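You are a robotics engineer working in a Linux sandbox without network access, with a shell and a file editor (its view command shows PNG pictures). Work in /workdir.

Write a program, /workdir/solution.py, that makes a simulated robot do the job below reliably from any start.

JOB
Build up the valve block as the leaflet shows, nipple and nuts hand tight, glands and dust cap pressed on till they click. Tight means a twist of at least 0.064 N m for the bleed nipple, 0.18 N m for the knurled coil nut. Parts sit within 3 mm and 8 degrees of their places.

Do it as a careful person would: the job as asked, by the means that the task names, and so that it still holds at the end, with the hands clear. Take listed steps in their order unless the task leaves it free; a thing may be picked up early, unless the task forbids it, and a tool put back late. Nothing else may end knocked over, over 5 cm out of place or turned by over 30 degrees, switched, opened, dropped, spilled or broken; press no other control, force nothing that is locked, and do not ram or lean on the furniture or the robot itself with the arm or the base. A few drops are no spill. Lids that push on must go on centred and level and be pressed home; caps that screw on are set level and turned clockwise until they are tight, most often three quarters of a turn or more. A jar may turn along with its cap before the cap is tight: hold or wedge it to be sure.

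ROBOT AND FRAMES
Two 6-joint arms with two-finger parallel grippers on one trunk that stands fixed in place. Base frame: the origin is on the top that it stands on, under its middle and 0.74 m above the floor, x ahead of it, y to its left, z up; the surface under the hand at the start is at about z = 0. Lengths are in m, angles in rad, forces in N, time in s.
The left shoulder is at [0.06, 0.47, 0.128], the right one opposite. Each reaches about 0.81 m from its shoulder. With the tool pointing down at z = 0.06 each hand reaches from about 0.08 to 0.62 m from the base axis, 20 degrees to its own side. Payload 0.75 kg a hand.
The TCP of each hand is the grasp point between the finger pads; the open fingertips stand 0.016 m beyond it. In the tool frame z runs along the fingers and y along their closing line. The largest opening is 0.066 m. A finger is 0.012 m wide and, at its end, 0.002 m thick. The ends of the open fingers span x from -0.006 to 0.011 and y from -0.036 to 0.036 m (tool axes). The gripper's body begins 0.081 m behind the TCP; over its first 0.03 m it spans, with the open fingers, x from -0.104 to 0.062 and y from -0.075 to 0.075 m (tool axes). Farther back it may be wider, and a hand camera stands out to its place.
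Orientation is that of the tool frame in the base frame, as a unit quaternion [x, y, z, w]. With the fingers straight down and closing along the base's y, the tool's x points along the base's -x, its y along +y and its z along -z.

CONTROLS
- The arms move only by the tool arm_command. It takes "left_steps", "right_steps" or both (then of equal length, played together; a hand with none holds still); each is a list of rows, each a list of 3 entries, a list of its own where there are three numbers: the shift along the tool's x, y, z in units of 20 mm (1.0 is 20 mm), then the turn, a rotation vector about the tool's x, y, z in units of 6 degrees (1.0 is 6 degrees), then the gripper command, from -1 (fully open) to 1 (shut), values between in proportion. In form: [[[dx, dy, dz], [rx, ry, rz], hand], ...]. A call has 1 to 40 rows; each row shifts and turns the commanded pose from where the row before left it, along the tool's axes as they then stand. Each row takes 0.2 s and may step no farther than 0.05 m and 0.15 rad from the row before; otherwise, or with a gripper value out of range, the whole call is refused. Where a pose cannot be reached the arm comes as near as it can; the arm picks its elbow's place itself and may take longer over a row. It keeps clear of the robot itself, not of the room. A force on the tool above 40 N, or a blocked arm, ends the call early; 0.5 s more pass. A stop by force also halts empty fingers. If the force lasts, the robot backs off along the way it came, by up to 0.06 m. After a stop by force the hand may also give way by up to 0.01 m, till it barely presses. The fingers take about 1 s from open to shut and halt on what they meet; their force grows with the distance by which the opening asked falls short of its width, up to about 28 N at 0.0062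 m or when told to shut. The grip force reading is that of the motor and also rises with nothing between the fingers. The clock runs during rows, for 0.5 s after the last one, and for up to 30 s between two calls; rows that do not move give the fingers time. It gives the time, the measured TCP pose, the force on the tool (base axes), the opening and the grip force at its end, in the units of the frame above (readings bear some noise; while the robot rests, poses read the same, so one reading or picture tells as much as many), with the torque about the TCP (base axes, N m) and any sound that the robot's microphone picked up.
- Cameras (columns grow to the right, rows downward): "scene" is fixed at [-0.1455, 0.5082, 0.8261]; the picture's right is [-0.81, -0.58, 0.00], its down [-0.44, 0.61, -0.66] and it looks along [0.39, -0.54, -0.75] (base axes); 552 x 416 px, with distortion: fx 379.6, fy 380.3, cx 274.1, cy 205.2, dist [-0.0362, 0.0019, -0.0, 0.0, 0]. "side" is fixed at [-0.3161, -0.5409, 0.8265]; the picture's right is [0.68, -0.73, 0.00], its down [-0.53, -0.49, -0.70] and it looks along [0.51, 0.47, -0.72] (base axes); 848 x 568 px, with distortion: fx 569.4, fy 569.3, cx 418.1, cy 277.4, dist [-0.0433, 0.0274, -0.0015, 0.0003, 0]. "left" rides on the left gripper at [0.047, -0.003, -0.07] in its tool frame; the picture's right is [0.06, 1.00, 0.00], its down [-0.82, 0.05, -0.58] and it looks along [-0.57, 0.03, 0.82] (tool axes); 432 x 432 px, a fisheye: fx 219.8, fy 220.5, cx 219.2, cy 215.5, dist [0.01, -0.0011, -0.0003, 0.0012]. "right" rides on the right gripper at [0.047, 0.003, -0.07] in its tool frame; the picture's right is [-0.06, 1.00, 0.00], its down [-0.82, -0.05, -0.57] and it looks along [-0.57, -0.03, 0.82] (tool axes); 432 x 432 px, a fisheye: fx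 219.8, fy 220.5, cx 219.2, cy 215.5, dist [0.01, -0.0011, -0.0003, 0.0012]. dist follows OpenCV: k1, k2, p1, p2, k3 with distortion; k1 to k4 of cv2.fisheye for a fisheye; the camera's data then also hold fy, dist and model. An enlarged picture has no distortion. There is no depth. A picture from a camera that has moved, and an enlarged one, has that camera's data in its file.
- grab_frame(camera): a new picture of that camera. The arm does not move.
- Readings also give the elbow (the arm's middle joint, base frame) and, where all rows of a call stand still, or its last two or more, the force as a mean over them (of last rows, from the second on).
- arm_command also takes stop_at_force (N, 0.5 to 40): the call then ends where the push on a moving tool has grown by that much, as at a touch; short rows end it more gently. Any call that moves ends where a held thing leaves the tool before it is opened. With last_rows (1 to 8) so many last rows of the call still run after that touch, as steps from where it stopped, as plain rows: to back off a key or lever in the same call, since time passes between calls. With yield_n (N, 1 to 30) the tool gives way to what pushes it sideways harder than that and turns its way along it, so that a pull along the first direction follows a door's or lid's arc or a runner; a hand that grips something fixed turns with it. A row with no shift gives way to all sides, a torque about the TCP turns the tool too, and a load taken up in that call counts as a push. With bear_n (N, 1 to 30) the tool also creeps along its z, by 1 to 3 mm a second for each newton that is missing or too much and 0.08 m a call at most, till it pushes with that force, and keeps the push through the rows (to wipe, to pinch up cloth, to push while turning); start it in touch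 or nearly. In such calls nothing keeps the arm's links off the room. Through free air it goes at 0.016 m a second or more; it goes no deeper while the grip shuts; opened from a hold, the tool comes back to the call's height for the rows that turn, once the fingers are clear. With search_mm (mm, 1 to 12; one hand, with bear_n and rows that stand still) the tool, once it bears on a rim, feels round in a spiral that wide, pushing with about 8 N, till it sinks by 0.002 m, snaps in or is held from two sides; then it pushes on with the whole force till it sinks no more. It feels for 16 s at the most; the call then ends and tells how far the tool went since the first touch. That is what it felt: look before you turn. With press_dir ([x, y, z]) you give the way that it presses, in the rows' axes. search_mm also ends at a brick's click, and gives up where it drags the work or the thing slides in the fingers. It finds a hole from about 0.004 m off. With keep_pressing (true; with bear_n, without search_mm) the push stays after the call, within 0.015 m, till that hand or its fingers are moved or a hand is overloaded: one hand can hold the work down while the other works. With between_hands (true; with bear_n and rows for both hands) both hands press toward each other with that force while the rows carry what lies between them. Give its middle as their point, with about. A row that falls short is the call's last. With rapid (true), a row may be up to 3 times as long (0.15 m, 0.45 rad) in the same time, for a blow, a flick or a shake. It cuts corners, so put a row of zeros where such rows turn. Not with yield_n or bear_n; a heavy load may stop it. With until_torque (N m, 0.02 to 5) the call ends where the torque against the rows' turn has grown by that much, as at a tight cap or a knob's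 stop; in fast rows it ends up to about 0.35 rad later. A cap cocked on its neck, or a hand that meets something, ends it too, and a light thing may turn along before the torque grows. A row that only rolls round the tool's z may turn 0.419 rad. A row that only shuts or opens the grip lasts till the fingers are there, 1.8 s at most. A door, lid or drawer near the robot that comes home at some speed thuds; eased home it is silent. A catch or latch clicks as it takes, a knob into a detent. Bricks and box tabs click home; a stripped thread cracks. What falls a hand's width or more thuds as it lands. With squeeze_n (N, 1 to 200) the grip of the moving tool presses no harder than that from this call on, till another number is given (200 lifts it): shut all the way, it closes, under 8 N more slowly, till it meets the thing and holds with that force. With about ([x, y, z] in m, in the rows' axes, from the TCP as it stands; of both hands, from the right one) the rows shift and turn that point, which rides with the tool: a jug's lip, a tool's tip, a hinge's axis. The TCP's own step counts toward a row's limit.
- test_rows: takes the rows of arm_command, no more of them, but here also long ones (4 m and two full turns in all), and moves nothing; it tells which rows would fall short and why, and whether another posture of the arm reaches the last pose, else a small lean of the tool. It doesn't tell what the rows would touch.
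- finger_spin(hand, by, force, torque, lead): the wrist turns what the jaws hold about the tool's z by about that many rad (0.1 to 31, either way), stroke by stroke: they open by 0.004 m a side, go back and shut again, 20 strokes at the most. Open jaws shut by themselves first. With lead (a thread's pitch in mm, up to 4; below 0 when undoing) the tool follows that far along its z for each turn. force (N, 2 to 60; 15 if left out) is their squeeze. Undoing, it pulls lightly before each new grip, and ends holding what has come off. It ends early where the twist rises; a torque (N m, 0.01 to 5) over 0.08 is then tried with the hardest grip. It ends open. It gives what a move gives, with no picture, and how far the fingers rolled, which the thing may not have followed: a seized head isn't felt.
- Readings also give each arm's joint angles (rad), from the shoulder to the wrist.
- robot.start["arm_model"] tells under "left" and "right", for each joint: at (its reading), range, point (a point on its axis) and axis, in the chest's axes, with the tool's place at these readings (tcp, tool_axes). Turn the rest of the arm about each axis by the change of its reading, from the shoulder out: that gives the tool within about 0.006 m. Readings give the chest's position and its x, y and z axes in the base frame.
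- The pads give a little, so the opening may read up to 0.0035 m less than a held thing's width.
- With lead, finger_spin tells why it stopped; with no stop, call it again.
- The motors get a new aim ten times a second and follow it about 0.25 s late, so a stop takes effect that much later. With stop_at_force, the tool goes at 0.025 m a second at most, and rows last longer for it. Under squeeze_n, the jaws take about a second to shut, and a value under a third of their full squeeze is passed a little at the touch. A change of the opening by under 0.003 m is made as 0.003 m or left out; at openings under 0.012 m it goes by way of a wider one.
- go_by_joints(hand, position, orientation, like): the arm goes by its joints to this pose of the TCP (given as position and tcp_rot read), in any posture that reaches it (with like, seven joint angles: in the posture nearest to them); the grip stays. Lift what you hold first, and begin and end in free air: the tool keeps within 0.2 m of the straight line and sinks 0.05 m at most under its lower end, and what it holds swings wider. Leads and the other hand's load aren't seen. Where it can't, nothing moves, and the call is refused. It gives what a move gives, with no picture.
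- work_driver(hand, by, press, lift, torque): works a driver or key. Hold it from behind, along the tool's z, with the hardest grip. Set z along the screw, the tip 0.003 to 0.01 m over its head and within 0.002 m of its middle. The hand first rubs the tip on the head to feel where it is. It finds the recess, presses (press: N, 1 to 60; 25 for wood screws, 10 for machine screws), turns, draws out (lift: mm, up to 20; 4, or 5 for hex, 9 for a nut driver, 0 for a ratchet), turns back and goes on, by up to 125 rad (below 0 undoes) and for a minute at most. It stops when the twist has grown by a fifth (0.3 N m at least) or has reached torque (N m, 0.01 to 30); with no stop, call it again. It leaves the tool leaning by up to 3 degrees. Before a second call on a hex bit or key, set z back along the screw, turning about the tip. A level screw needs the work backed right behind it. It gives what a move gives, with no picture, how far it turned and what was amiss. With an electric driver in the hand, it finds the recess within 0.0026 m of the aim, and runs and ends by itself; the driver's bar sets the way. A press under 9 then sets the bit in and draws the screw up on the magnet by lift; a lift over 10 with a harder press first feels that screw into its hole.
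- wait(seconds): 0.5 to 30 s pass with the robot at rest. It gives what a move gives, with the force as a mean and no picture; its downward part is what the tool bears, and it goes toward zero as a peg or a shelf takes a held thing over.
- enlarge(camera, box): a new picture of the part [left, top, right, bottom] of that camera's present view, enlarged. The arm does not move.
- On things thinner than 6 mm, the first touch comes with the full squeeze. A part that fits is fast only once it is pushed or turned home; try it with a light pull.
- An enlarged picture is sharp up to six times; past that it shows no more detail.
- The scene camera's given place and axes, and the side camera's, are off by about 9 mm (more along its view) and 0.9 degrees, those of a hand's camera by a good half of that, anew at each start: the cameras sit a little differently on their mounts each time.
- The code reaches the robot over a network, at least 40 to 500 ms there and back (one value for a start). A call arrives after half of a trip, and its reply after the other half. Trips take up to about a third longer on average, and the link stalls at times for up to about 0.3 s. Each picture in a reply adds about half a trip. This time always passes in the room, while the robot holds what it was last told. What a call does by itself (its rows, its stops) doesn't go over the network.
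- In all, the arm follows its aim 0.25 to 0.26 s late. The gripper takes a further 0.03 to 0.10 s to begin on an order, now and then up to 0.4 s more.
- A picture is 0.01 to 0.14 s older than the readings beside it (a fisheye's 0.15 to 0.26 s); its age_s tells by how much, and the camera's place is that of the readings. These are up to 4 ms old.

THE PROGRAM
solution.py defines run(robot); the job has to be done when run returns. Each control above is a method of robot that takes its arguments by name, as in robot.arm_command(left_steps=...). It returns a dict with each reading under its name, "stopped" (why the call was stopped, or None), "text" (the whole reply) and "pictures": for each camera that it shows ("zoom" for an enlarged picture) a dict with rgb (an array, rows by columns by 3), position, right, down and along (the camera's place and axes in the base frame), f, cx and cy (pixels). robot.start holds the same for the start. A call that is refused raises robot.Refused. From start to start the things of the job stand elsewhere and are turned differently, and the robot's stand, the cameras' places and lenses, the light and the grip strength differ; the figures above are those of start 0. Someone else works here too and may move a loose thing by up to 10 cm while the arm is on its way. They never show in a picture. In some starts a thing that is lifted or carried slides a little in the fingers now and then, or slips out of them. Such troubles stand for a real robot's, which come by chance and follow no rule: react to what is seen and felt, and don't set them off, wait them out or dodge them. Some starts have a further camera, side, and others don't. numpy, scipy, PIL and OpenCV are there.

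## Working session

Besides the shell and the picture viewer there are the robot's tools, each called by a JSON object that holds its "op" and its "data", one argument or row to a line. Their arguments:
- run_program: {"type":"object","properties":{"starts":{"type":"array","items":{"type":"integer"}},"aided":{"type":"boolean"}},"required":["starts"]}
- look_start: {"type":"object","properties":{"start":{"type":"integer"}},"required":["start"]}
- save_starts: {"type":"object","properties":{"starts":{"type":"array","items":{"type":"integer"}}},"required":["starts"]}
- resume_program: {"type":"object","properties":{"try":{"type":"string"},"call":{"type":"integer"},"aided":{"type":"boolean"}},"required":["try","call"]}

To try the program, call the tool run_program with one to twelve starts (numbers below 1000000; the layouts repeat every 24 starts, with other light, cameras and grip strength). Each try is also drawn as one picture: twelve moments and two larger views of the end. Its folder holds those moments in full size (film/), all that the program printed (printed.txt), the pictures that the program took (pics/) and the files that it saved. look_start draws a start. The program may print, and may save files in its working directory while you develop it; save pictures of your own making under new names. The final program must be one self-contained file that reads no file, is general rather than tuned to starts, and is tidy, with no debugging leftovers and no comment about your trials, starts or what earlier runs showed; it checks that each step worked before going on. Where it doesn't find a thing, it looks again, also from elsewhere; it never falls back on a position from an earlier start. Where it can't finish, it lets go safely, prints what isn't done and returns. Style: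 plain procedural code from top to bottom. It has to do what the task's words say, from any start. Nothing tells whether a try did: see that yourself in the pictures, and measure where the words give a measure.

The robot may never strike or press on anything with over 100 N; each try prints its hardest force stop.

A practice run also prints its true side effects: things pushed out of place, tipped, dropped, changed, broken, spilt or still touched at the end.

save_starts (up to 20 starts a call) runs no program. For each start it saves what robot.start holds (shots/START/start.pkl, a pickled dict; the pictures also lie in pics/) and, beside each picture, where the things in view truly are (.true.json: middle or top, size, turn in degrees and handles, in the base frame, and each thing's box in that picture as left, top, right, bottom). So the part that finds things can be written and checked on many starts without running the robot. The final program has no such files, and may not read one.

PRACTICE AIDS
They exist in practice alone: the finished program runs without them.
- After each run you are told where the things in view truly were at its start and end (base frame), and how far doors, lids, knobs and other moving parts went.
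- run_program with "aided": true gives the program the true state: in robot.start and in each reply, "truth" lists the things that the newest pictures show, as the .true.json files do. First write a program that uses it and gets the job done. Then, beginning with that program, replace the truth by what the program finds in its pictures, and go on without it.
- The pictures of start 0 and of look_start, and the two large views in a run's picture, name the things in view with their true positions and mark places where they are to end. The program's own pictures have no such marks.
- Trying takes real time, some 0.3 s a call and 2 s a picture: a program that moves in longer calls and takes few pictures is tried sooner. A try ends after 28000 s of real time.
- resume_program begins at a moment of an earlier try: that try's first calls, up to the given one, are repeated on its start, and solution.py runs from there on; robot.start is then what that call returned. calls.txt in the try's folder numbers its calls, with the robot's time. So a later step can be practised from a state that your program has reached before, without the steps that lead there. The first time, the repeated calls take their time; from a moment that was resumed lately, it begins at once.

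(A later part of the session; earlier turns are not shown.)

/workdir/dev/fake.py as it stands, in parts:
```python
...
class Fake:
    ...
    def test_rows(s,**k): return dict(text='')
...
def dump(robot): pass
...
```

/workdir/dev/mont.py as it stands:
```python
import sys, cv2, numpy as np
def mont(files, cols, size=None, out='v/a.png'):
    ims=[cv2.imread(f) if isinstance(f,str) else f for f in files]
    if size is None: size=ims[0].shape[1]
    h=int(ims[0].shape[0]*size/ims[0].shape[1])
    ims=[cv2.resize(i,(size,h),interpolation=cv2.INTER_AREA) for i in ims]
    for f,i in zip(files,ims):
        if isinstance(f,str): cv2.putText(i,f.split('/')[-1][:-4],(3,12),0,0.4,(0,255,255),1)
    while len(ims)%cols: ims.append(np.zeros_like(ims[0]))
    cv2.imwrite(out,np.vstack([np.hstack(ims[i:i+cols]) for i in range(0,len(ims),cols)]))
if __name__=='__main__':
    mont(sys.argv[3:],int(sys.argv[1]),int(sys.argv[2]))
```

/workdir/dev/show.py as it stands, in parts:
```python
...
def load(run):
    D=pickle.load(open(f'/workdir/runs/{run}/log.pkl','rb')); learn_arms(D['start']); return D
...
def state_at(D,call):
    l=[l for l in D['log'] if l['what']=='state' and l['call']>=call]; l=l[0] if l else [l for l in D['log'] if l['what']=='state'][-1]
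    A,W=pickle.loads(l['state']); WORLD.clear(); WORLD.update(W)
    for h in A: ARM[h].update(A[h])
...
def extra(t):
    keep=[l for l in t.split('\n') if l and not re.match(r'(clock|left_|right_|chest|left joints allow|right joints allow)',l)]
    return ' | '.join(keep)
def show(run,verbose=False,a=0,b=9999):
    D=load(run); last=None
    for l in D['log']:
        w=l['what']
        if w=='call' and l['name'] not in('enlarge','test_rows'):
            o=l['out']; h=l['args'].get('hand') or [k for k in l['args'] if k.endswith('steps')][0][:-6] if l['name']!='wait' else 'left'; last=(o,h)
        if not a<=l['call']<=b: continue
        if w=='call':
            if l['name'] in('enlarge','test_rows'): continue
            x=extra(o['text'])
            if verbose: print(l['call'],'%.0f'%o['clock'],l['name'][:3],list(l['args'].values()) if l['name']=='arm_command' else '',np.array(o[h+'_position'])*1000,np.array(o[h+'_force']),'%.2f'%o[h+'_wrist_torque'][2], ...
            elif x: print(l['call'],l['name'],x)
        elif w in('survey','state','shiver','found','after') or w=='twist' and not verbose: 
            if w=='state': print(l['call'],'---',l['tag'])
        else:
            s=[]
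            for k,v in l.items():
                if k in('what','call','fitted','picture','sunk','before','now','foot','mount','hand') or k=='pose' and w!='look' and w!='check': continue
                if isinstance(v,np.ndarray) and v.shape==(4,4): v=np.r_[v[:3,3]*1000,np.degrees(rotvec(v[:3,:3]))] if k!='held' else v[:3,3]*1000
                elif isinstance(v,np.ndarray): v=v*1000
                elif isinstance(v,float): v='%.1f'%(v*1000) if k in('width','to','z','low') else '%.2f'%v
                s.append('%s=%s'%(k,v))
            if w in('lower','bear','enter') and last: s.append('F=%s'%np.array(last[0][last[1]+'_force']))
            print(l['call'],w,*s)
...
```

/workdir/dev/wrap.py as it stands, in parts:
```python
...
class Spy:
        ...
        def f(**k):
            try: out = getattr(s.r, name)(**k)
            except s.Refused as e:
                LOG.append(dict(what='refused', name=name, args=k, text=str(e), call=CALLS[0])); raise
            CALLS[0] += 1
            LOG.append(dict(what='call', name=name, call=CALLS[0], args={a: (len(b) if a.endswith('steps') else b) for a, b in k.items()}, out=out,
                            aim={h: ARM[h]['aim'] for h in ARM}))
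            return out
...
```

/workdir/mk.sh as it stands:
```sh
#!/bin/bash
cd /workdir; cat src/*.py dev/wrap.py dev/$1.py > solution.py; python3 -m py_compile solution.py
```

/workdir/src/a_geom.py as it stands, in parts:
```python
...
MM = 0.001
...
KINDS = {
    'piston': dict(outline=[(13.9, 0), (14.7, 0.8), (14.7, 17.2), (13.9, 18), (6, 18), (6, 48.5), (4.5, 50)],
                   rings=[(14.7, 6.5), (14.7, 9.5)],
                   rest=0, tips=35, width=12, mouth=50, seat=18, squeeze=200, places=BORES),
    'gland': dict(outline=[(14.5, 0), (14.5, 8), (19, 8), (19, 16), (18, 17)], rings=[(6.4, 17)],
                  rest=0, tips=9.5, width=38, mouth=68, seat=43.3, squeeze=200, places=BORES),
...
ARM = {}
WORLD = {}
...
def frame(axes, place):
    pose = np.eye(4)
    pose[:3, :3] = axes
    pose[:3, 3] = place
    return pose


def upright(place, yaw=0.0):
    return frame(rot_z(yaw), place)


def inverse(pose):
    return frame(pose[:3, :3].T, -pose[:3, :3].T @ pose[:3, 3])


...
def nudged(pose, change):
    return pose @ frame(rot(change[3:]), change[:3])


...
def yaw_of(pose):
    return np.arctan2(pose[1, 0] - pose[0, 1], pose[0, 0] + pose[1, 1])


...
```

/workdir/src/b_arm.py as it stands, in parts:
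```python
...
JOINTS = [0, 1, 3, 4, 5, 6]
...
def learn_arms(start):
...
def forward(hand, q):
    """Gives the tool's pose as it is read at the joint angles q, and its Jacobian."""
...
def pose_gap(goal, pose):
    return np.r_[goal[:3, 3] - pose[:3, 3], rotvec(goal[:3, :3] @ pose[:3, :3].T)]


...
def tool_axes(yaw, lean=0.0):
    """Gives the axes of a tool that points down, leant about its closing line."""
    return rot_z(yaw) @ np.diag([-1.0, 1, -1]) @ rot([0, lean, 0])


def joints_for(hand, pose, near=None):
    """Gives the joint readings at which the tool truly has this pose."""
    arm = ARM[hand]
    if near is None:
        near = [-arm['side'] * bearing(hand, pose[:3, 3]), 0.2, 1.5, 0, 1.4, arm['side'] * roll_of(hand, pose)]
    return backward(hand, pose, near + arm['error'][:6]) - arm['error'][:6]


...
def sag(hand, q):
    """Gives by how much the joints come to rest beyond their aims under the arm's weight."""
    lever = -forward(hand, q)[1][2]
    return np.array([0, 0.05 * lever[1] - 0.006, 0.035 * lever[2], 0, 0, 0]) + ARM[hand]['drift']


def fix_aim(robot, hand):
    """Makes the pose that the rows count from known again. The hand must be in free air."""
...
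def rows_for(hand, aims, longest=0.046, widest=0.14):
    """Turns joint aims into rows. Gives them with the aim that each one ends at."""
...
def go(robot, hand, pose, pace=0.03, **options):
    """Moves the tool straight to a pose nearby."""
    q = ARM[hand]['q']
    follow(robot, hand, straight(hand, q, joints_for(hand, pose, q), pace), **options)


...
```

View /workdir/v/a.png

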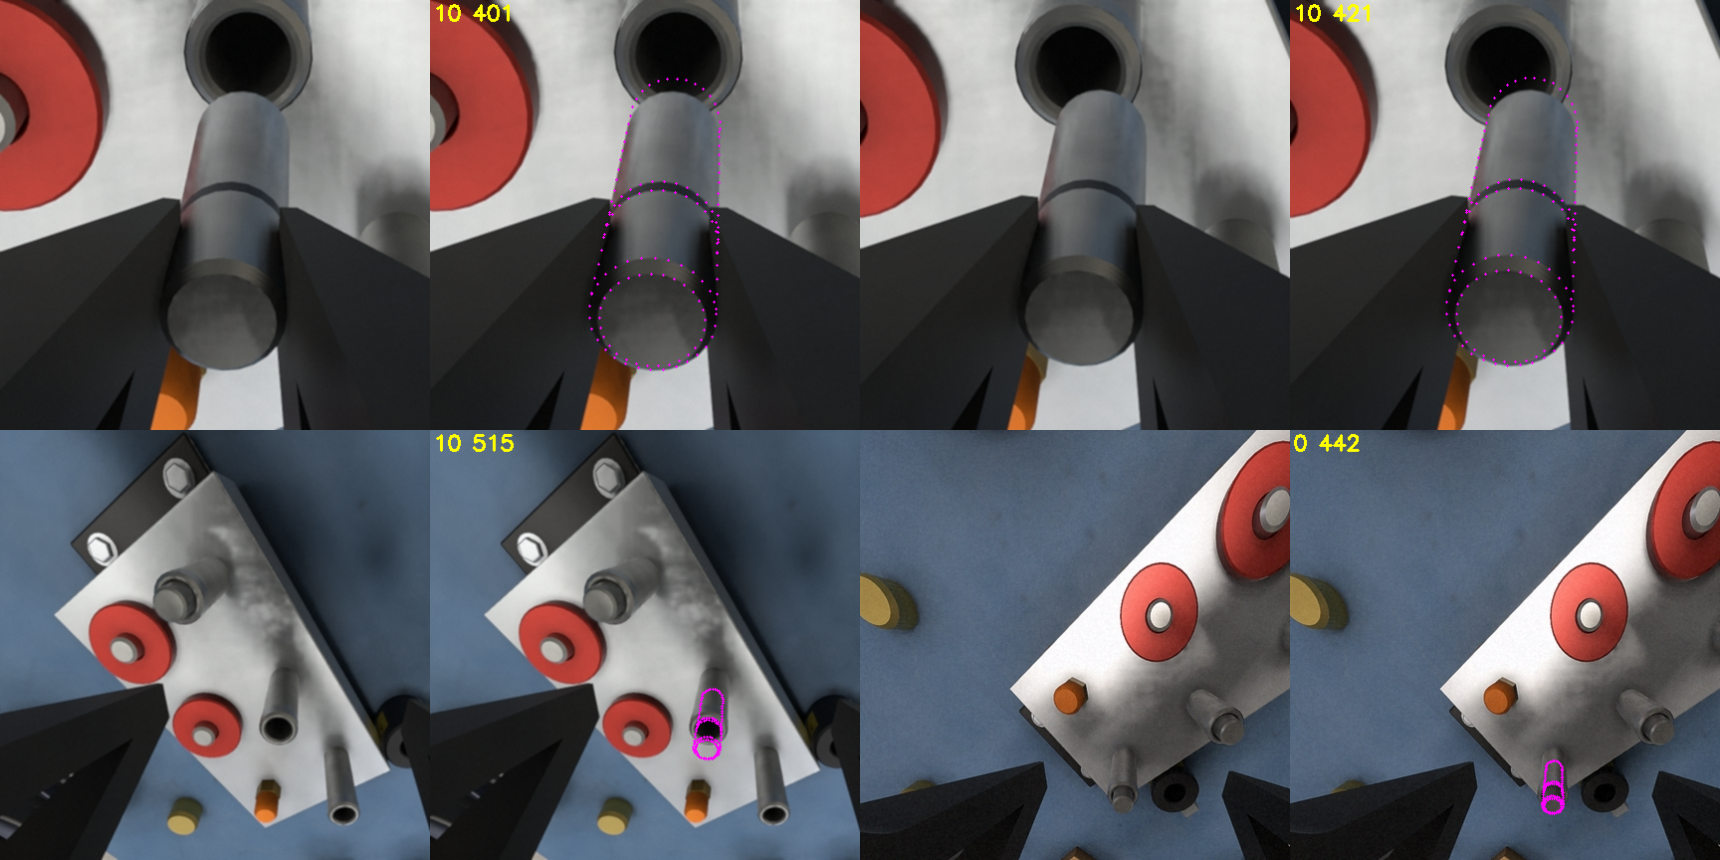

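```bash
cd /workdir/dev; cat > /tmp/r.py <<'E'
from show import *
for run,a,b in (('015_start5',456,643),('015_start8',628,727),('015_start0',712,725)):
    D=load(run); n=0; texts={}
    for l in D['log']:
        if a<=l['call']<=b and l['what']=='call' and l['name']=='test_rows':
            t=re.sub(r'[\d.]+','#',l['out']['text']); texts.setdefault(t,[]).append(l['out']['text'])
    for t,v in texts.items(): print(run,len(v),v[0][:420].replace('\n',' | '))
    state_at(D,a); print('block',WORLD['block'][:2,3]*1000,np.degrees(yaw_of(WORLD['block'])),'leaflet',(WORLD['block']@WORLD['leaflet'])[:2,3]*1000,np.degrees(yaw_of(WORLD['block']@WORLD['leaflet'])))
    print([(p['kind'],(p['foot']*1000).round().tolist(),round(np.degrees(p['yaw']))) for p in WORLD['parts']])
E
cp /tmp/r.py r.py; python3 r.py; python3 show.py 015_start0 v 712 724 | cut -c1-250; ls ../runs/015_start5 ../runs/015_start5/film ../shots
```

```text
015_start5 114 every row is in reach
015_start5 8 left hand would fall short: row 1, 2, 3, 4 (row 1: the arm would meet the robot's body; short by 0.055 m and 0.244 rad; another posture of the arm reaches the last pose)
015_start5 17 left hand would fall short: row 1, 2, 3 (row 1: the arm would meet the robot's body; short by 0.081 m and 0.035 rad; another posture of the arm reaches the last pose)
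015_start5 4 left hand would fall short: row 1, 2, 3, 4, 5 (row 1: the arm would meet the robot's body; short by 0.032 m and 0.192 rad; another posture of the arm reaches the last pose)
015_start5 3 left hand would fall short: row 1, 2, 3, 4, 5, 6, 7 (row 1: the arm would meet the robot's body; short by 0.017 m and 0.157 rad; another posture of the arm reaches the last pose)
015_start5 6 left hand would fall short: row 1, 2, 3, 4, 5, 6 (row 1: the arm would meet the robot's body; short by 0.029 m and 0.297 rad; another posture of the arm reaches the last pose)
015_start5 1 left hand would fall short: row 1, 2, 3, 4, 5 (row 1: the arm would meet the robot's body; short by 0.025 m and 0.122 rad; no clear posture reaches the last pose from here; it does with the tool turned by [-0.157, 0.192, -0.035] rad about the base axes)
block [130.4 -35.1] 90.74732654105316 leaflet [ -90. -148.] 88.74732654105316
[('seal', [-35.0, 266.0, 30.0], 1), ('seal', [-57.0, 154.0, 30.0], 0), ('seal', [-47.0, 210.0, 30.0], 3), ('coil', [209.0, 6.0, 0.0], 97), ('coil', [105.0, 186.0, 0.0], 72), ('coil', [197.0, 292.0, 0.0], 76), ('nut', [281.0, 257.0, 0.0], 6), ('nut', [278.0, 94.0, 0.0], 8), ('nut', [207.0, 180.0, 0.0], -2)]
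015_start8 28 right hand would fall short: row 8 (row 8: the arm would meet the robot's body; short by 0.035 m and 0.0 rad; no clear posture reaches the last pose from here; it does with the tool turned by [-0.349, 0.384, 0.07] rad about the base axes)
015_start8 10 right hand would fall short: row 4 (row 4: the arm would meet the robot's body; short by 0.048 m and 0.0 rad; no clear posture reaches the last pose from here; it does with the tool turned by [-0.506, -0.122, -0.052] rad about the base axes)
015_start8 20 right hand would fall short: row 7 (row 7: the arm would meet the robot's body; short by 0.048 m and 0.0 rad; no clear posture reaches the last pose from here)
015_start8 27 right hand would fall short: row 4 (row 4: the arm would meet the robot's body; short by 0.039 m and 0.0 rad; no clear posture reaches the last pose from here; it does with the tool turned by [-0.506, -0.087, 0.122] rad about the base axes)
015_start8 13 right hand would fall short: row 7 (row 7: the arm would meet the robot's body; short by 0.042 m and 0.0 rad; no clear posture reaches the last pose from here; it does with the tool turned by [-0.506, 0.157, -0.052] rad about the base axes)
block [178.7 -15.6] -89.58347380859082 leaflet [402. -80.] -93.58347380859082
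[('coil', [121.0, -319.0, 0.0], -105), ('nut', [-21.0, -265.0, 0.0], -8), ('nut', [-19.0, -122.0, 0.0], 6)]
015_start0 9 right hand would fall short: row 3 (row 3: the arm would meet the robot's body; short by 0.059 m and 0.0 rad; no clear posture reaches the last pose from here)
015_start0 1 right hand would fall short: row 2 (row 2: the arm would meet the robot's body; short by 0.013 m and 0.0 rad; no clear posture reaches the last pose from here; it does with the tool turned by [-0.244, -0.07, -0.017] rad about the base axes)
015_start0 1 right hand would fall short: row 2 (row 2: the arm would meet the robot's body; short by 0.047 m and 0.0 rad; no clear posture reaches the last pose from here; it does with the tool turned by [-0.244, 0.07, 0.035] rad about the base axes)
015_start0 1 right hand would fall short: row 3 (row 3: the arm would meet the robot's body; short by 0.02 m and 0.0 rad; no clear posture reaches the last pose from here; it does with the tool turned by [-0.209, -0.14, 0.07] rad about the base axes)
015_start0 1 every row is in reach
block [179.8 -17.8] -89.99948578221635 leaflet [402. -68.] -93.99948578221637
[('nut', [48.0, -141.0, 0.0], 4), ('nut', [1.0, -346.0, 0.0], -7), ('nut', [131.0, -262.0, 0.0], 8)]
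712 look kind=coil pose=[ 136.1 -351.9    0.4    0.1   -0.   -58.1] share=0.76
../runs/015_start5:
calls.txt
film
film.png
log.pkl
pics
printed.txt
solution.py

../runs/015_start5/film:
00_0s.png
01_52s.png
02_132s.png
03_218s.png
04_340s.png
05_538s.png
06_825s.png
07_1019s.png
08_1259s.png
09_1553s.png
10_2010s.png
11_2467s.png

../shots:
0
1
10
11
12
13
2
3
4
5
6
7
8
9
```

```bash
cd /workdir; python3 dev/mont.py 2 848 shots/5/pics/000_s*.png shots/8/pics/000_s*.png 2>/dev/null || ls shots/5/pics shots/8/pics; cat > dev/r.py <<'E'
from show import *
D=load('015_start0')
for l in D['log']:
    if 712<=l['call']<=760 and l['what']=='call' and l['name'] not in('test_rows','enlarge'): print(l['call'],np.array(l['out']['right_position'])*1000,extra(l['out']['text'])[:300])
    if 712<=l['call']<=760 and l['what'] in('plan',): print(l)
E
cd dev; python3 r.py | head -30 | cut -c1-400
```

```text
{'what': 'plan', 'call': 726, 'fitted': [('piston', (-0.056, -0.025)), ('piston', (-0.002, -0.025)), ('gland', (-0.056, -0.025)), ('gland', (-0.002, -0.025)), ('nipple', (0.056, -0.025)), ('cap', (0.056, -0.025)), ('plunger', (-0.058, 0.025)), ('plunger', (0.0, 0.025)), ('seal', (-0.058, 0.025)), ('seal', (0.0, 0.025)), ('seal', (0.058, 0.025)), ('coil', (-0.058, 0.025)), ('coil', (0.0, 0.025))], 
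727 [ 135.5 -345.3   61.4] 
728 [ 132.6 -348.1   59. ] right hand out of reach, approached as far as the arm can: row 1 (row 1: the arm would meet the robot's body; short by 0.003 m and 0.017 rad)
729 [ 131.6 -348.3   58.5] right hand out of reach, approached as far as the arm can: row 1 (row 1: the arm would meet the robot's body; short by 0.007 m and 0.035 rad)
730 [ 131.5 -348.5   58.4] right hand out of reach, approached as far as the arm can: row 1 (row 1: the arm would meet the robot's body; short by 0.007 m and 0.017 rad)
731 [ 134.1 -346.5   44.6] 
732 [ 136.5 -344.8   38.2] 
733 [ 142.9 -337.8   38.9] 
734 [ 147.1 -333.3   50.2] 
735 [ 147.2 -333.4   50.2] 
736 [ 140.5 -337.   102.2] 
737 [ 135.7 -339.7  144.1] 
738 [ 138.1 -338.   148.1] 
739 [211.7 -69.  170.9] 
742 [223.9 -71.1 183.8] 
743 [220.5 -72.2 174.1] 
744 [219.  -73.8 169.6] 
745 [220.1 -72.6 170.6] 
746 [219.5 -73.1 171.5] 
747 [220.3 -71.3 159. ] 
748 [220.1 -71.3 157.3] 
749 [220.1 -72.2 156.9] 
750 [220.4 -71.6 153.4] 
751 [221.3 -71.8 147.6] 
752 [221.3 -72.3 134.2] 
753 [221.  -72.3 123.7] 
754 [220.8 -72.1 108.4] 
755 [220.7 -72.2 108.4] 
756 [221.  -71.8 108.6] 
757 [221.8 -70.1 138.6] 
```

View /workdir/v/a.png

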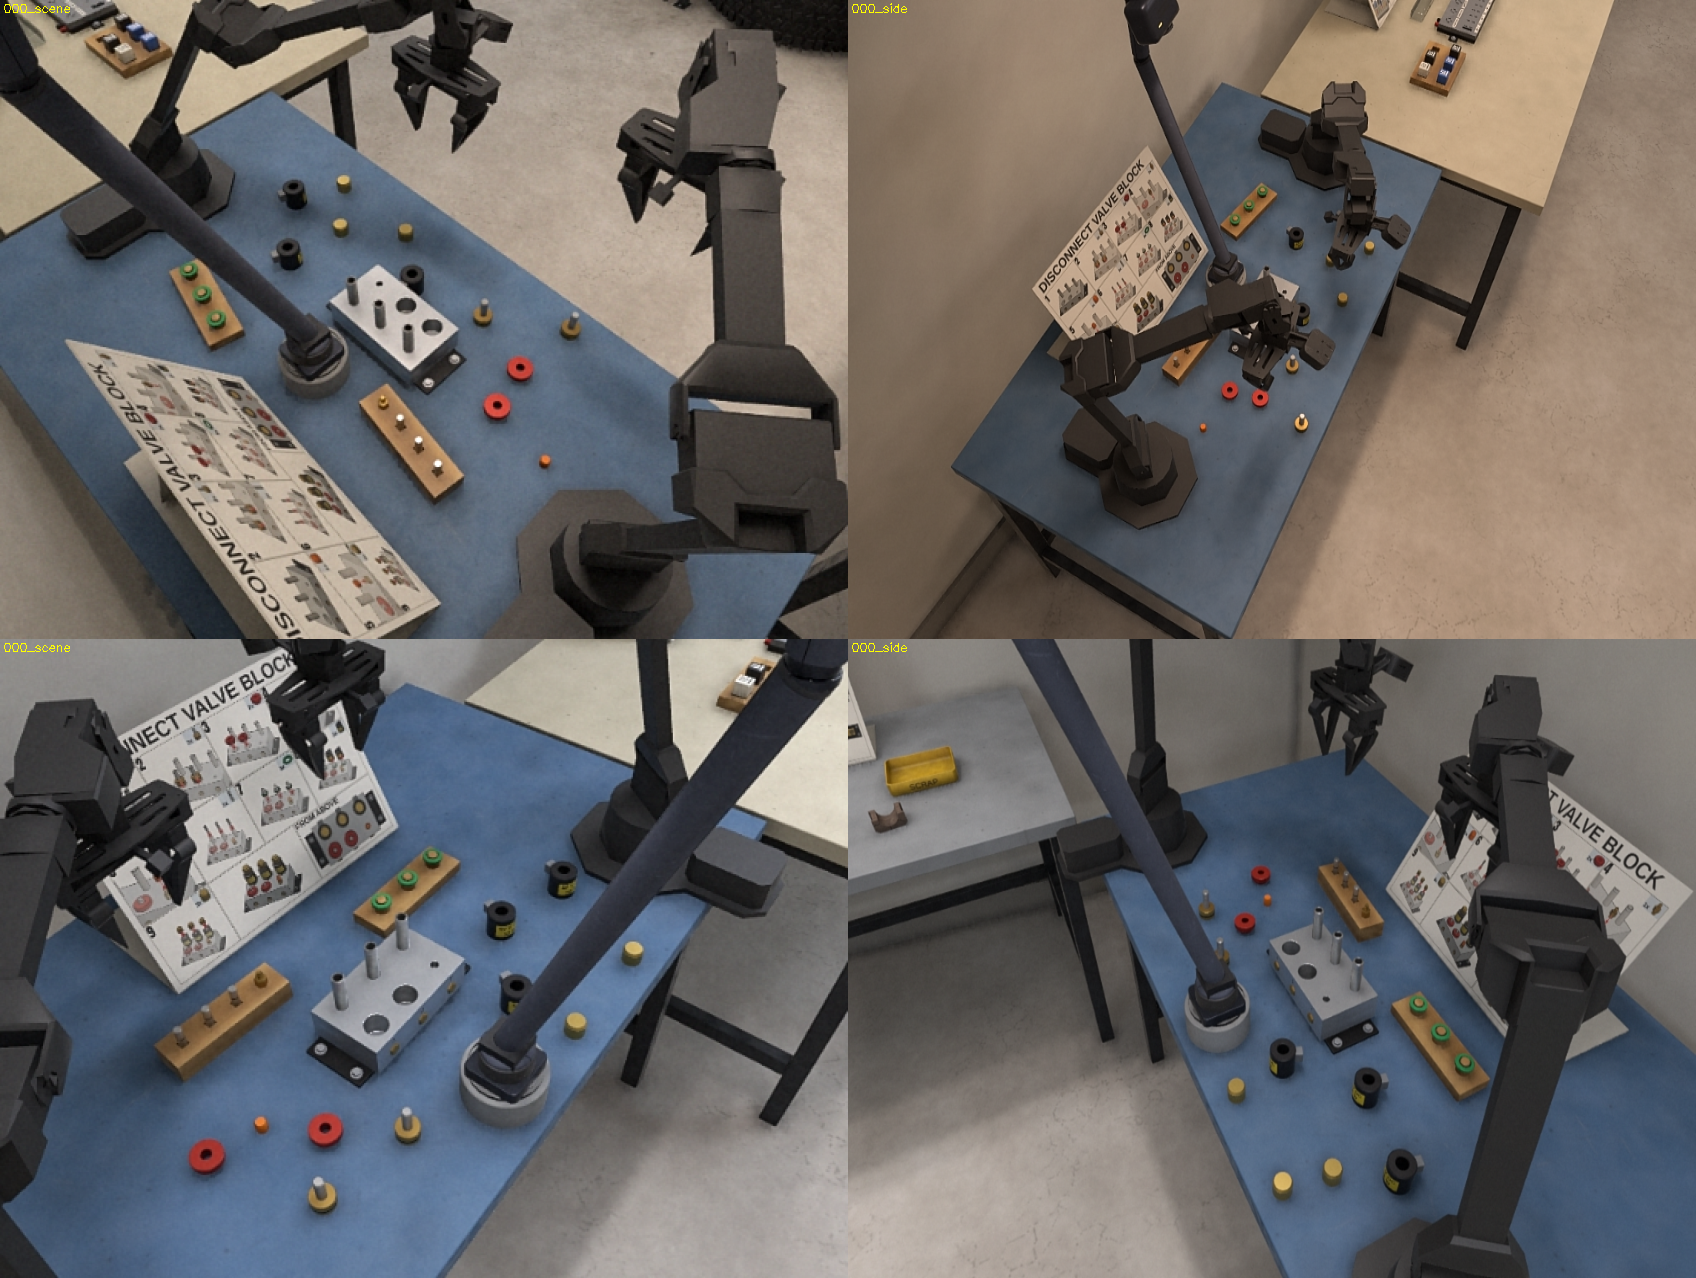

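```bash
cd /workdir/dev; cat > r.py <<'E'
from show import *
import os
for run in sorted(os.listdir('/workdir/runs')):
    if run[:3]<'008' or not os.path.exists(f'/workdir/runs/{run}/log.pkl'): continue
    D=pickle.load(open(f'/workdir/runs/{run}/log.pkl','rb')); g=None; prev=None
    for l in D['log']:
        if l['what']=='grip': g=l; gt=prev['out']['clock']
        if l['what']=='call' and 'clock' in l['out'] and l['name']=='arm_command':
            o=l['out']; h=[k for k in l['args'] if k.endswith('steps')][0][:-6]
            if 'left the tool' in o['text'] or 'thud' in o['text']:
                print(run,l['call'],'t%.0f'%o['clock'],g and (g['kind'],g['call'],round(o['clock']-gt)),np.array(prev['out'][h+'_position'])*1000,np.array(o[h+'_position'])*1000,l['args'],extra(o['text'])[:200])
            prev=l
        if l['what']=='held':
            c=l['change']
            if np.linalg.norm(c[:3,3])>0.003: print('   slid?',run,l['call'],l['kind'],c[:3,3]*1000,round(l['share'],2))
E
python3 r.py | cut -c1-330; tail -n 12 ../runs/015_start6/printed.txt | cut -c1-400
```

```text
008_start2 143 t309 ('seal', 129, 38) [200.7  40.4 111.4] [202.4  40.5  90.5] {'right_steps': 11} stopped in row 7 (right hand): the held thing left the tool; the commanded pose is now the measured one
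008_start2 144 t311 ('seal', 129, 40) [202.4  40.5  90.5] [202.   40.   74.5] {'right_steps': 6} stopped in row 6 (right hand): the held thing left the tool; the commanded pose is now the measured one
   slid? 008_start4 124 coil [3.  0.  0.6] 0.65
013_start0 7757 t1305 ('seal', 7739, 50) [196.3  50.  125.2] [197.2  44.4 119.5] {'right_steps': 2} stopped in row 2 (right hand): the held thing left the tool; the commanded pose is now the measured one
013_start0 7821 t1398 ('seal', 7796, 46) [201.   41.8  86. ] [202.   41.8 102.2] {'right_steps': 11} stopped in row 5 (right hand): the held thing left the tool; the commanded pose is now the measured one
013_start3 3309 t1458 ('nut', 3307, 5) [142.1 167.7  47.4] [140.9 166.9 148.7] {'left_steps': 24} stopped in row 9 (left hand): the held thing left the tool; the commanded pose is now the measured one
   slid? 015_start10 896 coil [-3.   0.3  1.1] 0.62
015_start3 652 t1159 ('seal', 593, 121) [104.5 -86.2 103.1] [103.3 -85.9  96.8] {'left_steps': 5} stopped in row 5 (left hand): the held thing left the tool; the commanded pose is now the measured one
   slid? 015_start3 886 seal [-3.   0.5 -0.1] 0.17
   slid? 015_start3 906 seal [-1.3 -2.8 -0.2] 0.08
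015_start3 972 t1754 ('seal', 967, 10) [108.4 -89.7 136.9] [109.1 -89.3 134. ] {'left_steps': 13} stops so far: 1, the hardest at 46 N | stopped in row 3 (left hand): the held thing left the tool; the commanded pose is now the measured one
   slid? 015_start3 1018 seal [2.8 1.1 0.4] 0.21
   slid? 015_start3 1031 seal [ 3.7 -0.2  0.4] 0.19
015_start3 1089 t1963 ('seal', 1015, 147) [106.2 -89.3 134. ] [ 10.7 317.1  81.2] {'left_steps': 31} stops so far: 1, the hardest at 46 N | stopped in row 31 (left hand): the held thing left the tool; the commanded pose is now the measured one
   slid? 015_start5 343 cap [ 2.9 -0.7  0.1] 0.27
   slid? 015_start5 434 plunger [ 3.2 -0.5  0.1] 0.44
   slid? 015_start5 1526 seal [ 3.3 -1.4  0. ] 0.14
   slid? 015_start5 1540 seal [-3.4 -1.3 -0.1] 0.1
015_start6 668 t1294 ('coil', 667, 2) [ 199.8 -198.1   39.2] [ 198.4 -196.6   70. ] {'right_steps': 6} stopped in row 6 (right hand): the held thing left the tool; the commanded pose is now the measured one
015_start8 532 t965 ('seal', 498, 69) [201.9 -81.   72.5] [201.6 -80.6 133.7] {'right_steps': 14} stopped in row 14 (right hand): the held thing left the tool; the commanded pose is now the measured one
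   slid? 015_start9 830 nut [ 3.3 -0.2 -0.2] 0.46
gland: the fingers missed it
coil: stopped in row 6 (right hand): the held thing left the tool; the commanded pose is now the measured one
847 the coil could not be fitted
```

```bash
cd /workdir/dev; cat > r.py <<'E'
from show import *
D=load('015_start10')
for l in D['log']:
    if l['what']=='call' and 395<=l['call']<=436 and l['name']=='arm_command':
        o=l['out']; q=np.array(o['left_joint angles'])[JOINTS]; last=(l['call'],q,l['args'],o)
    if l['what']=='call' and 396<=l['call']<=436 and l['name']=='arm_command':
        pass
L=[l for l in D['log'] if l['what']=='call' and 395<=l['call']<=437]
for a,b in zip(L,L[1:]):
    if a['name']!='arm_command': continue
    o=a['out']; q=np.array(o['left_joint angles'])[JOINTS]; aim=b['aim']['left']
    print(a['call'],list(a['args'].values()),'q',(q*1000).round(),'q-aim',((q-aim)*1000).round(),'z%.1f'%(o['left_position'][2]*1000),o['left_force'])
E
python3 r.py | cut -c1-330
```

```text
396 [7] q [ 892.  -89. 2185.   19. 1068. -929.] q-aim [  7.  12. -26.  -3.  20.  -5.] z82.1 [1.3, -1.1, 3.4]
397 [6] q [ 892.  -54. 2222.   19.  995. -927.] q-aim [  5.   9. -24.  -2.  20.  -6.] z62.4 [0.8, -0.8, 2.7]
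398 [1, 200] q [ 892.  -54. 2224.   17.  990. -922.] q-aim [  5.   9. -22.  -4.  15.  -1.] z62.0 [0.9, -2.3, 4.6]
399 [6] q [ 895. -112. 2171.   17. 1096. -918.] q-aim [  6.  32. -11.  -7.  10.  -1.] z92.5 [1.3, -0.3, -5.7]
400 [20] q [1283.  548.  970.   17. 1634. -801.] q-aim [  7.  37. -47.  -6.  33.  -1.] z169.2 [1.0, -6.2, 2.1]
403 [13] q [1278.  534. 1014.   26. 1587. -801.] q-aim [  7.  39. -35.  -5.  24.   0.] z163.2 [1.2, -2.3, -1.1]
404 [13] q [1274.  534. 1018.   24. 1581. -806.] q-aim [  4.  43. -34.  -7.  21.  -2.] z162.7 [0.7, 0.7, -1.6]
405 [13] q [1276.  532. 1023.   24. 1580. -808.] q-aim [  6.  45. -29.  -7.  21.  -4.] z161.6 [2.4, -8.7, 2.5]
406 [13] q [1274.  524. 1007.   23. 1590. -808.] q-aim [  4.  39. -45.  -9.  30.  -5.] z170.3 [0.3, -2.1, 1.1]
407 [13] q [1274.  524. 1012.   30. 1602. -805.] q-aim [  4.  39. -40.  -5.  23.  -2.] z168.8 [-0.4, -0.4, -0.8]
408 [13] q [1274.  524. 1018.   26. 1599. -805.] q-aim [  4.  39. -34.  -6.  24.  -2.] z167.2 [1.5, -4.7, 1.2]
409 [13] q [1274.  524. 1019.   30. 1592. -808.] q-aim [  4.  39. -33.  -3.  22.  -5.] z167.3 [-1.3, 4.1, -2.2]
410 [13] q [1274.  522. 1014.   24. 1593. -808.] q-aim [  4.  37. -38.  -8.  23.  -5.] z168.6 [1.1, -3.3, 1.3]
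411 [13] q [1274.  522. 1014.   26. 1597. -808.] q-aim [  4.  37. -38.  -6.  24.  -5.] z168.9 [0.0, 0.8, -1.4]
412 [8] q [1274.  546. 1025.   24. 1595. -808.] q-aim [  4.  25. -27.  -8.  22.  -5.] z153.7 [-2.5, 9.8, -2.9]
413 [13] q [1274.  552. 1021.   26. 1583. -808.] q-aim [  4.  31. -31.  -7.  19.  -5.] z152.0 [1.6, -5.6, 2.3]
414 [13] q [1272.  552. 1021.   26. 1592. -808.] q-aim [  2.  31. -31.  -7.  22.  -5.] z151.9 [0.4, -0.4, 0.7]
415 [3] q [1272.  557. 1021.   26. 1590. -808.] q-aim [  2.  26. -31.  -7.  20.  -5.] z149.7 [-2.8, 8.5, -2.4]
416 [2] q [1272.  560. 1021.   28. 1590. -808.] q-aim [  2.  23. -31.  -5.  20.  -5.] z147.7 [-2.2, 1.6, 1.8]
417 [4] q [1274.  538. 1068.   30. 1543. -808.] q-aim [  2.  42. -35.   1.  33.  -7.] z145.4 [2.4, -7.0, 2.6]
418 [6] q [1272.  539. 1072.   30. 1539. -812.] q-aim [  3.  22. -29.  -1.  18.  -8.] z143.2 [-0.1, -0.2, 3.0]
419 [5] q [1272.  539. 1005.   30. 1593. -812.] q-aim [  4.  44. -23.  -6.  16.  -5.] z163.2 [-1.0, 2.8, -3.5]
420 [2] q [1276.  550.  972.   16. 1627. -808.] q-aim [  0.  29. -35.  -5.  25. -11.] z167.4 [-2.8, 12.6, -4.0]
423 [13] q [1272.  534. 1018.   26. 1583. -806.] q-aim [  2.  42. -28.  -5.  20.  -4.] z161.6 [0.6, 0.3, -2.3]
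424 [13] q [1272.  534. 1009.   24. 1590. -813.] q-aim [  1.  44. -37.  -6.  26. -10.] z164.8 [0.3, -1.6, -1.6]
425 [13] q [1274.  532. 1005.   21. 1588. -803.] q-aim [  2.  43. -41.  -9.  26.  -3.] z166.7 [3.6, -10.4, 2.6]
426 [13] q [1272.  531. 1011.   28. 1583. -808.] q-aim [  0.  42. -35.  -4.  24.  -7.] z165.7 [2.5, -8.1, 2.5]
427 [13] q [1272.  531. 1011.   33. 1600. -808.] q-aim [  0.  42. -35.  -2.  25.  -7.] z165.8 [1.8, -7.1, 1.3]
428 [13] q [1272.  531. 1016.   31. 1595. -808.] q-aim [  0.  42. -30.  -3.  20.  -7.] z164.9 [0.7, -0.7, -1.1]
429 [6] q [1272.  543. 1016.   28. 1599. -806.] q-aim [  0.  24. -30.  -6.  24.  -5.] z157.8 [-2.2, 8.1, -1.5]
430 [13] q [1272.  548. 1016.   28. 1593. -806.] q-aim [  0.  29. -30.  -5.  21.  -5.] z155.7 [-0.5, 1.7, -0.3]
431 [5] q [1272.  550. 1018.   28. 1590. -806.] q-aim [  0.  18. -28.  -5.  18.  -5.] z154.3 [-0.3, -0.6, 3.5]
432 [2] q [1272.  562. 1016.   28. 1597. -806.] q-aim [  0.  24. -30.  -5.  25.  -5.] z148.5 [-2.0, 5.8, -1.3]
433 [4] q [1276.  541. 1059.   24. 1550. -812.] q-aim [  1.  43. -36.  -3.  34. -10.] z145.9 [3.0, -9.8, 3.9]
434 [6] q [1276.  543. 1059.   21. 1552. -812.] q-aim [  1.  23. -34.  -3.  24.  -6.] z144.9 [-1.4, 3.1, 0.5]
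435 [5] q [1278.  543. 1000.   19. 1600. -812.] q-aim [  3.  44. -22.  -7.  15.  -6.] z162.7 [-1.2, 1.8, -4.6]
436 [2] q [1278.  543.  983.   19. 1614. -806.] q-aim [  3.  24. -24.  -1.  12. -11.] z167.9 [-3.4, 8.9, -4.0]
```

```bash
cd /workdir/dev; cat > r.py <<'E'
from show import *
for run in sys.argv[1:]:
    D=load(run); L=[l for l in D['log'] if l['what']=='call']; S={l['call'] for l in D['log'] if l['what']=='shiver' and l['joints'].all()}
    s=''
    for a,b in zip(L,L[1:]):
        if a['name']=='go_by_joints': s+=' FIX%d%s'%(a['call'],a['args']['hand'][0])
        if a['name']!='arm_command': continue
        h=[k for k in a['args'] if k.endswith('steps')][0][:-6]; o=a['out']
        if 'out of reach' in o['text']: s+=' OOR%d'%a['call']
        if a['call'] not in S: continue
        q=np.array(o[h+'_joint angles'])[JOINTS]; aim=b['aim'][h]
        g=pose_gap(forward(h,q-sag(h,q))[0],forward(h,aim)[0])*1000
        if s.count('|%d'%(a['call']//40))==0: s+=' |%d%s(%d,%d,%d;%d,%d,%d)'%(a['call']//40,h[0],*g)
    print(run,s[:1100])
E
python3 r.py 015_start10 015_start4 015_start12
```

```text
015_start10  FIX1l FIX2r |2l(0,0,-3;6,0,1) |3l(1,0,0;0,-3,-2) |4l(0,-1,0;-6,-5,-1) |5l(1,-2,-1;-2,-5,-1) |8l(3,-3,4;3,-7,-8) |9l(1,-4,0;3,-6,-8) |10l(-1,-5,3;0,-5,-7) |11l(1,-3,1;4,-2,-4) |12l(2,-4,-1;7,-7,-3) |13l(2,-3,3;-1,-9,-2) |14l(2,-2,0;3,-8,-4) |15l(1,-2,1;0,-8,-3) |16r(0,0,0;1,-1,-1) |17r(2,0,1;5,-6,-2) |18r(1,0,-6;-8,0,-1) |19r(1,0,2;6,-3,-1) |20r(0,0,0;3,-2,-8) |21r(0,0,0;1,0,-5) |22r(0,0,2;2,-2,-9) |23r(0,-1,0;-2,-2,-7) |25r(-1,0,4;2,2,-7) |26r(0,0,2;-1,1,-7)
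015_start4  FIX1l FIX2r |2l(0,0,-1;9,-1,-2) |3l(0,0,-2;5,-1,4) |4l(0,0,-2;2,-1,1) |5l(0,0,-3;5,-1,2) |8l(-1,0,4;-3,-4,1) |9l(-1,0,4;4,-7,4) |10l(-2,1,5;2,-11,6) |11r(0,0,-3;-9,0,0) |12r(0,1,1;6,-3,-3) |13r(0,0,-2;-3,2,2) |14r(1,1,-2;-3,0,1) |15r(1,0,-4;-5,0,-4) |16r(0,2,2;5,1,-5) |17r(0,2,-2;-3,2,-3) |18r(0,1,-2;-4,-1,-2) |19r(-1,0,-1;-2,0,-1) |20r(-1,0,-2;-6,-1,1) |21r(-1,0,-1;-8,-1,-6) |23r(-1,-1,-1;-8,2,1) |24r(-1,0,0;-4,0,3) |27r(-1,1,-2;-9,1,5) |29r(0,2,0;-4,-2,0)
015_start12  FIX1l FIX2r |1r(1,0,1;1,-2,3) |2r(1,1,0;-1,0,0) |3r(0,0,-3;-3,-3,0) |4r(1,0,-1;1,-5,5) |5r(2,0,-1;1,-3,0) |6r(1,0,-1;0,-4,-1) |7r(2,0,-2;0,-4,1) |9r(2,-1,3;3,-6,0) |10r(1,-4,1;-4,-7,0) |11r(1,-3,8;6,-8,-2) |12r(0,-2,9;9,-5,-3) |13r(0,-2,6;3,-5,2) |14r(1,-1,5;2,-5,1) |15l(1,-1,-1;1,0,0) |16l(1,-2,0;-1,0,-3) |17l(0,-1,-1;0,0,4) |18l(1,-1,0;0,-2,-3) |19l(0,0,-5;5,-3,1) |20l(0,0,0;0,-3,-5) |21l(-1,0,0;0,1,-4) |24l(-3,0,0;2,2,-13) |26l(-3,-3,2;-1,3,-9)
```

```bash
cd /workdir; cat > t42.py <<'E'
from dev.show import *
from scipy.optimize import least_squares
# green silhouette of first-look held seals -> profile
def contour(p):
    rgb=cv2.GaussianBlur(p['rgb'].astype(np.float32),(0,0),.7); g=(rgb[...,1]-np.maximum(rgb[...,0],rgb[...,2]*.9))/(rgb.sum(2)+30)
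    m=(g>0.5*np.median(g[g>0.08])).astype(np.uint8)
    n,lab,st,_=cv2.connectedComponentsWithStats(m); m=(lab==1+st[1:,4].argmax()).astype(np.uint8)
    cs,_=cv2.findContours(m,cv2.RETR_CCOMP,cv2.CHAIN_APPROX_NONE); cs=sorted(cs,key=len)[::-1][:2]
    return [c[:,0].astype(float) for c in cs]
def radial(p,pose,px,z):
    d=np.c_[(px-[p['cx'],p['cy']])/p['f'],np.ones(len(px))]; inv=inverse(pose); e=inv[:3,3]; d=d@inv[:3,:3].T
    q=e+d*((z-e[2])/d[:,2])[:,None]; return np.hypot(q[:,0],q[:,1])
items=[]
for s in (0,2,4,6,12,13):
    D=load('015_start%d'%s); first=False
    for l in D['log']:
        if l['what']=='grip': first=True
        if l['what']=='held' and l['kind']=='seal' and first:
            first=False; p=l['picture']; o,i=contour(p); items.append((s,l['call'],p,inverse(p['pose'])@l['pose'],o[::6],i[::6]))
def res(prof,x,it):
    s,c,p,pose,o,i=it; pose=nudged(pose,np.r_[x[:5],0]); zo,ri,zi0,zi1=prof*MM
    ro=np.min([radial(p,pose,o,z)-r for r,z in ((.014,zo),(.014,.004),(.013,.005))],axis=0)
    rr=np.max([radial(p,pose,i,z)-r for r,z in ((ri,zi0),(ri,zi1))],axis=0)
    return np.r_[ro,rr]/MM
def allres(v): return np.concatenate([res(v[:4],v[4+5*k:9+5*k]*[MM,MM,MM,.01,.01],it) for k,it in enumerate(items)]+[v[4:].reshape(-1,5)[:,3:].ravel()*.1])
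r=least_squares(allres,np.r_[.5,8.3,.5,4.1,np.zeros(5*len(items))],loss='cauchy',f_scale=.1,max_nfev=25)
np.set_printoptions(precision=2)
print(r.x[:4],np.median(np.abs(r.fun)))
for k,it in enumerate(items): print(it[:2],r.x[4+5*k:9+5*k])
E
time python3 t42.py; python3 - <<'E'
import pickle
D=pickle.load(open('/workdir/runs/015_start4/log.pkl','rb'))
for l in D['log']:
    if l['what']=='call' and l['call']==452: print(l['out']['truth'])
E
```

```text
[1.68 8.57 1.09 5.06] 0.04499009156838218
(0, 479) [-0.09 -0.24 -0.04  0.93 -0.41]
(0, 520) [-0.16  0.52  0.17 -3.39 -1.17]
(0, 552) [-1.05 -0.4   1.1   2.86  2.33]
(2, 473) [-0.06 -0.4   0.14 -0.93 -0.78]
(2, 536) [-0.57  0.83  1.13  2.01 -4.27]
(2, 569) [-0.54 -0.49  0.71  1.83  1.  ]
(4, 452) [-0.08 -0.15 -0.13  0.18 -0.88]
(4, 572) [-0.29 -0.2   0.06  1.51  1.71]
(4, 707) [-0.1  -0.2  -0.06  0.   -1.64]
(4, 772) [ 0.08  0.04 -0.43  1.48 -1.34]
(4, 801) [-0.05 -0.06 -0.28 -0.26 -1.19]
(6, 501) [-0.08 -0.1  -0.2   0.99 -0.76]
(6, 549) [ 0.02 -0.16 -0.21  0.23 -1.89]
(6, 580) [-0.51 -0.17  0.38 -1.19 -0.6 ]
(12, 625) [-0.07  0.72  0.44 -2.92  0.04]
(12, 672) [ 0.01  0.54  0.21 -3.29  0.83]
(12, 700) [ 0.05  0.47 -0.02 -0.76 -5.19]
(13, 502) [-0.02 -0.01 -0.36 -0.82 -0.82]
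(13, 587) [ 0.04 -0.08 -0.55 -0.95 -1.1 ]
(13, 614) [-0.09 -0.04 -0.2   0.68  0.02]
[{'name': 'piston', 'centre': [0.15, -0.013, 0.043], 'size': [0.029, 0.029, 0.05], 'yaw': -112.0, 'tilt': 0, 'foot_top_z': [0.018, 0.068]}, {'name': 'piston', 'centre': [0.15, 0.041, 0.043], 'size': [0.029, 0.029, 0.05], 'yaw': -75.0, 'tilt': 0, 'foot_top_z': [0.018, 0.068]}, {'name': 'valve plunger', 'centre': [0.2, -0.073, 0.089], 'size': [0.01, 0.01, 0.046], 'yaw': -87.0, 'tilt': 0, 'foot_top_z': [0.066, 0.112]}, {'name': 'coil seal', 'centre': [0.199, 0.043, 0.126], 'size': [0.028, 0.028, 0.005], 'yaw': -108.0, 'tilt': 0, 'foot_top_z': [0.123, 0.128]}, {'name': 'solenoid coil', 'centre': [0.163, -0.198, 0.02], 'size': [0.038, 0.048, 0.04], 'yaw': -114.0, 'tilt': 0, 'foot_top_z': [0.0, 0.04]}, {'name': 'valve plunger', 'centre': [0.2, -0.015, 0.089], 'size': [0.01, 0.01, 0.046], 'yaw': -77.0, 'tilt': 0, 'foot_top_z': [0.066, 0.112]}, {'name': 'coil seal', 'centre': [0.293, -0.216, 0.033], 'size': [0.028, 0.028, 0.005], 'yaw': -93.0, 'tilt': 0, 'foot_top_z': [0.03, 0.035]}, {'name': 'solenoid coil', 'centre': [0.148, -0.265, 0.02], 'size': [0.038, 0.048, 0.04], 'yaw': -85.0, 'tilt': 0, 'foot_top_z': [0.0, 0.04]}, {'name': 'valve plunger', 'centre': [0.2, 0.043, 0.089], 'size': [0.01, 0.01, 0.046], 'yaw': -77.0, 'tilt': 0, 'foot_top_z': [0.066, 0.112]}, {'name': 'coil seal', 'centre': [0.29, -0.272, 0.033], 'size': [0.028, 0.028, 0.005], 'yaw': -93.0, 'tilt': 0, 'foot_top_z': [0.03, 0.035]}, {'name': 'solenoid coil', 'centre': [0.172, -0.336, 0.02], 'size': [0.038, 0.048, 0.04], 'yaw': -102.0, 'tilt': 0, 'foot_top_z': [0.0, 0.04]}, {'name': 'piston gland', 'centre': [0.15, 0.041, 0.052], 'size': [0.038, 0.038, 0.017], 'yaw': -88.0, 'tilt': 0, 'foot_top_z': [0.043, 0.06]}, {'name': 'piston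 gland', 'centre': [0.15, -0.013, 0.052], 'size': [0.038, 0.038, 0.017], 'yaw': -102.0, 'tilt': 0, 'foot_top_z': [0.043, 0.06]}, {'name': 'bleed nipple', 'centre': [0.15, -0.071, 0.057], 'size': [0.014, 0.016, 0.032], 'yaw': -120.0, 'tilt': 0, 'foot_top_z': [0.041, 0.073]}, {'name': 'dust cap', 'centre': [0.15, -0.071, 0.07], 'size': [0.014, 0.014, 0.015], 'yaw': -66.0, 'tilt': 0, 'foot_top_z': [0.062, 0.078]}, {'name': 'knurled coil nut', 'centre': [0.092, -0.248, 0.011], 'size': [0.026, 0.026, 0.022], 'yaw': -85.0, 'tilt': 0, 'foot_top_z': [0.0, 0.022]}]
real	0m7.796s
user	0m9.526s
sys	0m0.295s
```

```bash
cd /workdir; cat t34.py | head -50; cat > dev/r.py <<'E'
from show import *
for s in (0,1,2,3,4,5,6,8,9,10,12,13):
    D=load('015_start%d'%s); c=[]
    for l in D['log']:
        if l['what']=='candidate': c.append(l)
        if l['what']=='found':
            need={k:len(KINDS[k]['places'])-sum(f[0]==k for f in l['fitted']) for k in KINDS}
            miss={k:n-sum(p['kind']==k for p in l['parts']) for k,n in need.items()}
            miss={k:v for k,v in miss.items() if v}
            if miss and len(l['fitted'])<9: print(s,l['call'],miss,[(x['kind'],(x['foot'][:2]*1000).round().tolist(),round(x['match'],2),round(x['share'],2)) for x in c if x['kind'] in miss])
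            c=[]
E
cd dev; python3 r.py | cut -c1-400
```

```text
from dev.show import *
import time
N=[]
def note(w,**k): N.append((w,k))
import dev.show; dev.show.note=note
for run in sys.argv[1:]:
    D=load(run); S=[l for l in D['log'] if l['what']=='survey'][:12]; state_at(D,0); P=[full(D,l) for l in S]; T=truths(D,S[0]['call'],S[-1]['call'])
    WORLD['fitted']=[]; N.clear(); t0=time.time(); find_all(P); out=[]
    for w,c in N:
        if w=='leaflet': out.append('leaflet %.2f %s %.0f\n'%(c['match'],c['pose'][:2,3]*1000,np.degrees(yaw_of(c['pose']))))
        else:
            k=c['kind']; t=min(T,key=lambda t:np.linalg.norm(t['centre'][:2]-c['foot'][:2])); d=np.linalg.norm(t['centre'][:2]-c['foot'][:2])
            out.append('%s%s %.2f/%.2f'%(k[:3],('' if t['kind']==k else '='+t['kind'].upper()) if d<.014 else '?' if k=='nut' else '?%.0f,%.0f'%tuple(c['foot'][:2]*1000),c['match'],c['share']))
    print(run,len(WORLD['parts']),'%.0fs'%(time.time()-t0),' '.join(out))
0 467 {'plunger': 1} []
2 69 {'nut': 1} [('nut', [5.0, -180.0], np.float32(0.94), np.float64(0.67)), ('nut', [44.0, -280.0], np.float32(0.93), np.float64(0.48)), ('nut', [149.0, -354.0], np.float32(0.89), np.float64(0.72))]
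9 69 {'plunger': 1, 'nut': 1} [('nut', [170.0, -261.0], np.float32(0.96), np.float64(0.52)), ('nut', [24.0, -279.0], np.float32(0.95), np.float64(0.46)), ('nut', [-11.0, -220.0], np.float32(0.93), np.float64(0.65)), ('plunger', [270.0, 195.0], np.float32(0.86), np.float64(0.49)), ('plunger', [274.0, 155.0], np.float32(0.84), np.float64(0.63)), ('plunger', [276.0, 116.0], np.float32(0.83), np.float
9 438 {'plunger': 1} [('plunger', [269.0, 195.0], np.float32(0.83), np.float64(0.49))]
```

```bash
cd /workdir; cat > dev/exp7.py <<'E'
def run(robot):
    learn_arms(robot.start); WORLD.update(parts=[],racks=[],fitted=[],views=[],clicked=False,leaflet=upright([0,.13,0])); out=[]
    hand='right'; fix_aim(robot,hand); S=ARM[hand]['shoulder']
    go(robot,hand,frame(tool_axes(0.8),[.26,-.28,.25])); fix_aim(robot,hand)
    def probe(tag,axes,a,b):
        q=joints_for(hand,frame(axes,a)); qs=[q]
        for p in np.linspace(a,b,29)[1:]: qs.append(joints_for(hand,frame(axes,p),qs[-1]))
        first=len(rows_for(hand,qs[:1],.2,.6)[0]); rows,passed=rows_for(hand,qs,.2,.6)
        try: t=robot.test_rows(right_steps=rows[:40])['text']
        except robot.Refused as e: t='refused '+str(e)
        out.append(dict(tag=tag,text=t,first=first,passed=passed))
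    for roll in np.radians(np.arange(-165,166,30)):
        for lean in (0,.3,-.3):
            for z in (.035,.09):
                u=np.array([np.cos(1.),np.sin(1.),0]); o=np.r_[S[:2],z]
                probe(('base',roll,lean,z),tool_axes(1.+roll,lean),o+u*.25,o+u*.082)
        for d in (-1.9,-1.2,-.3):
            for z in (.03,.07,.13):
                u=np.array([np.cos(d),np.sin(d),0]); o=np.array([-.03,0,z])
                probe(('mast',roll,d,z),tool_axes(1.5+roll),o+u*.24,o+u*.044)
    pickle.dump(dict(out=out,start=robot.start),open('guard.pkl','wb'))
E
./mk.sh exp7
```

```text
(no output)
```

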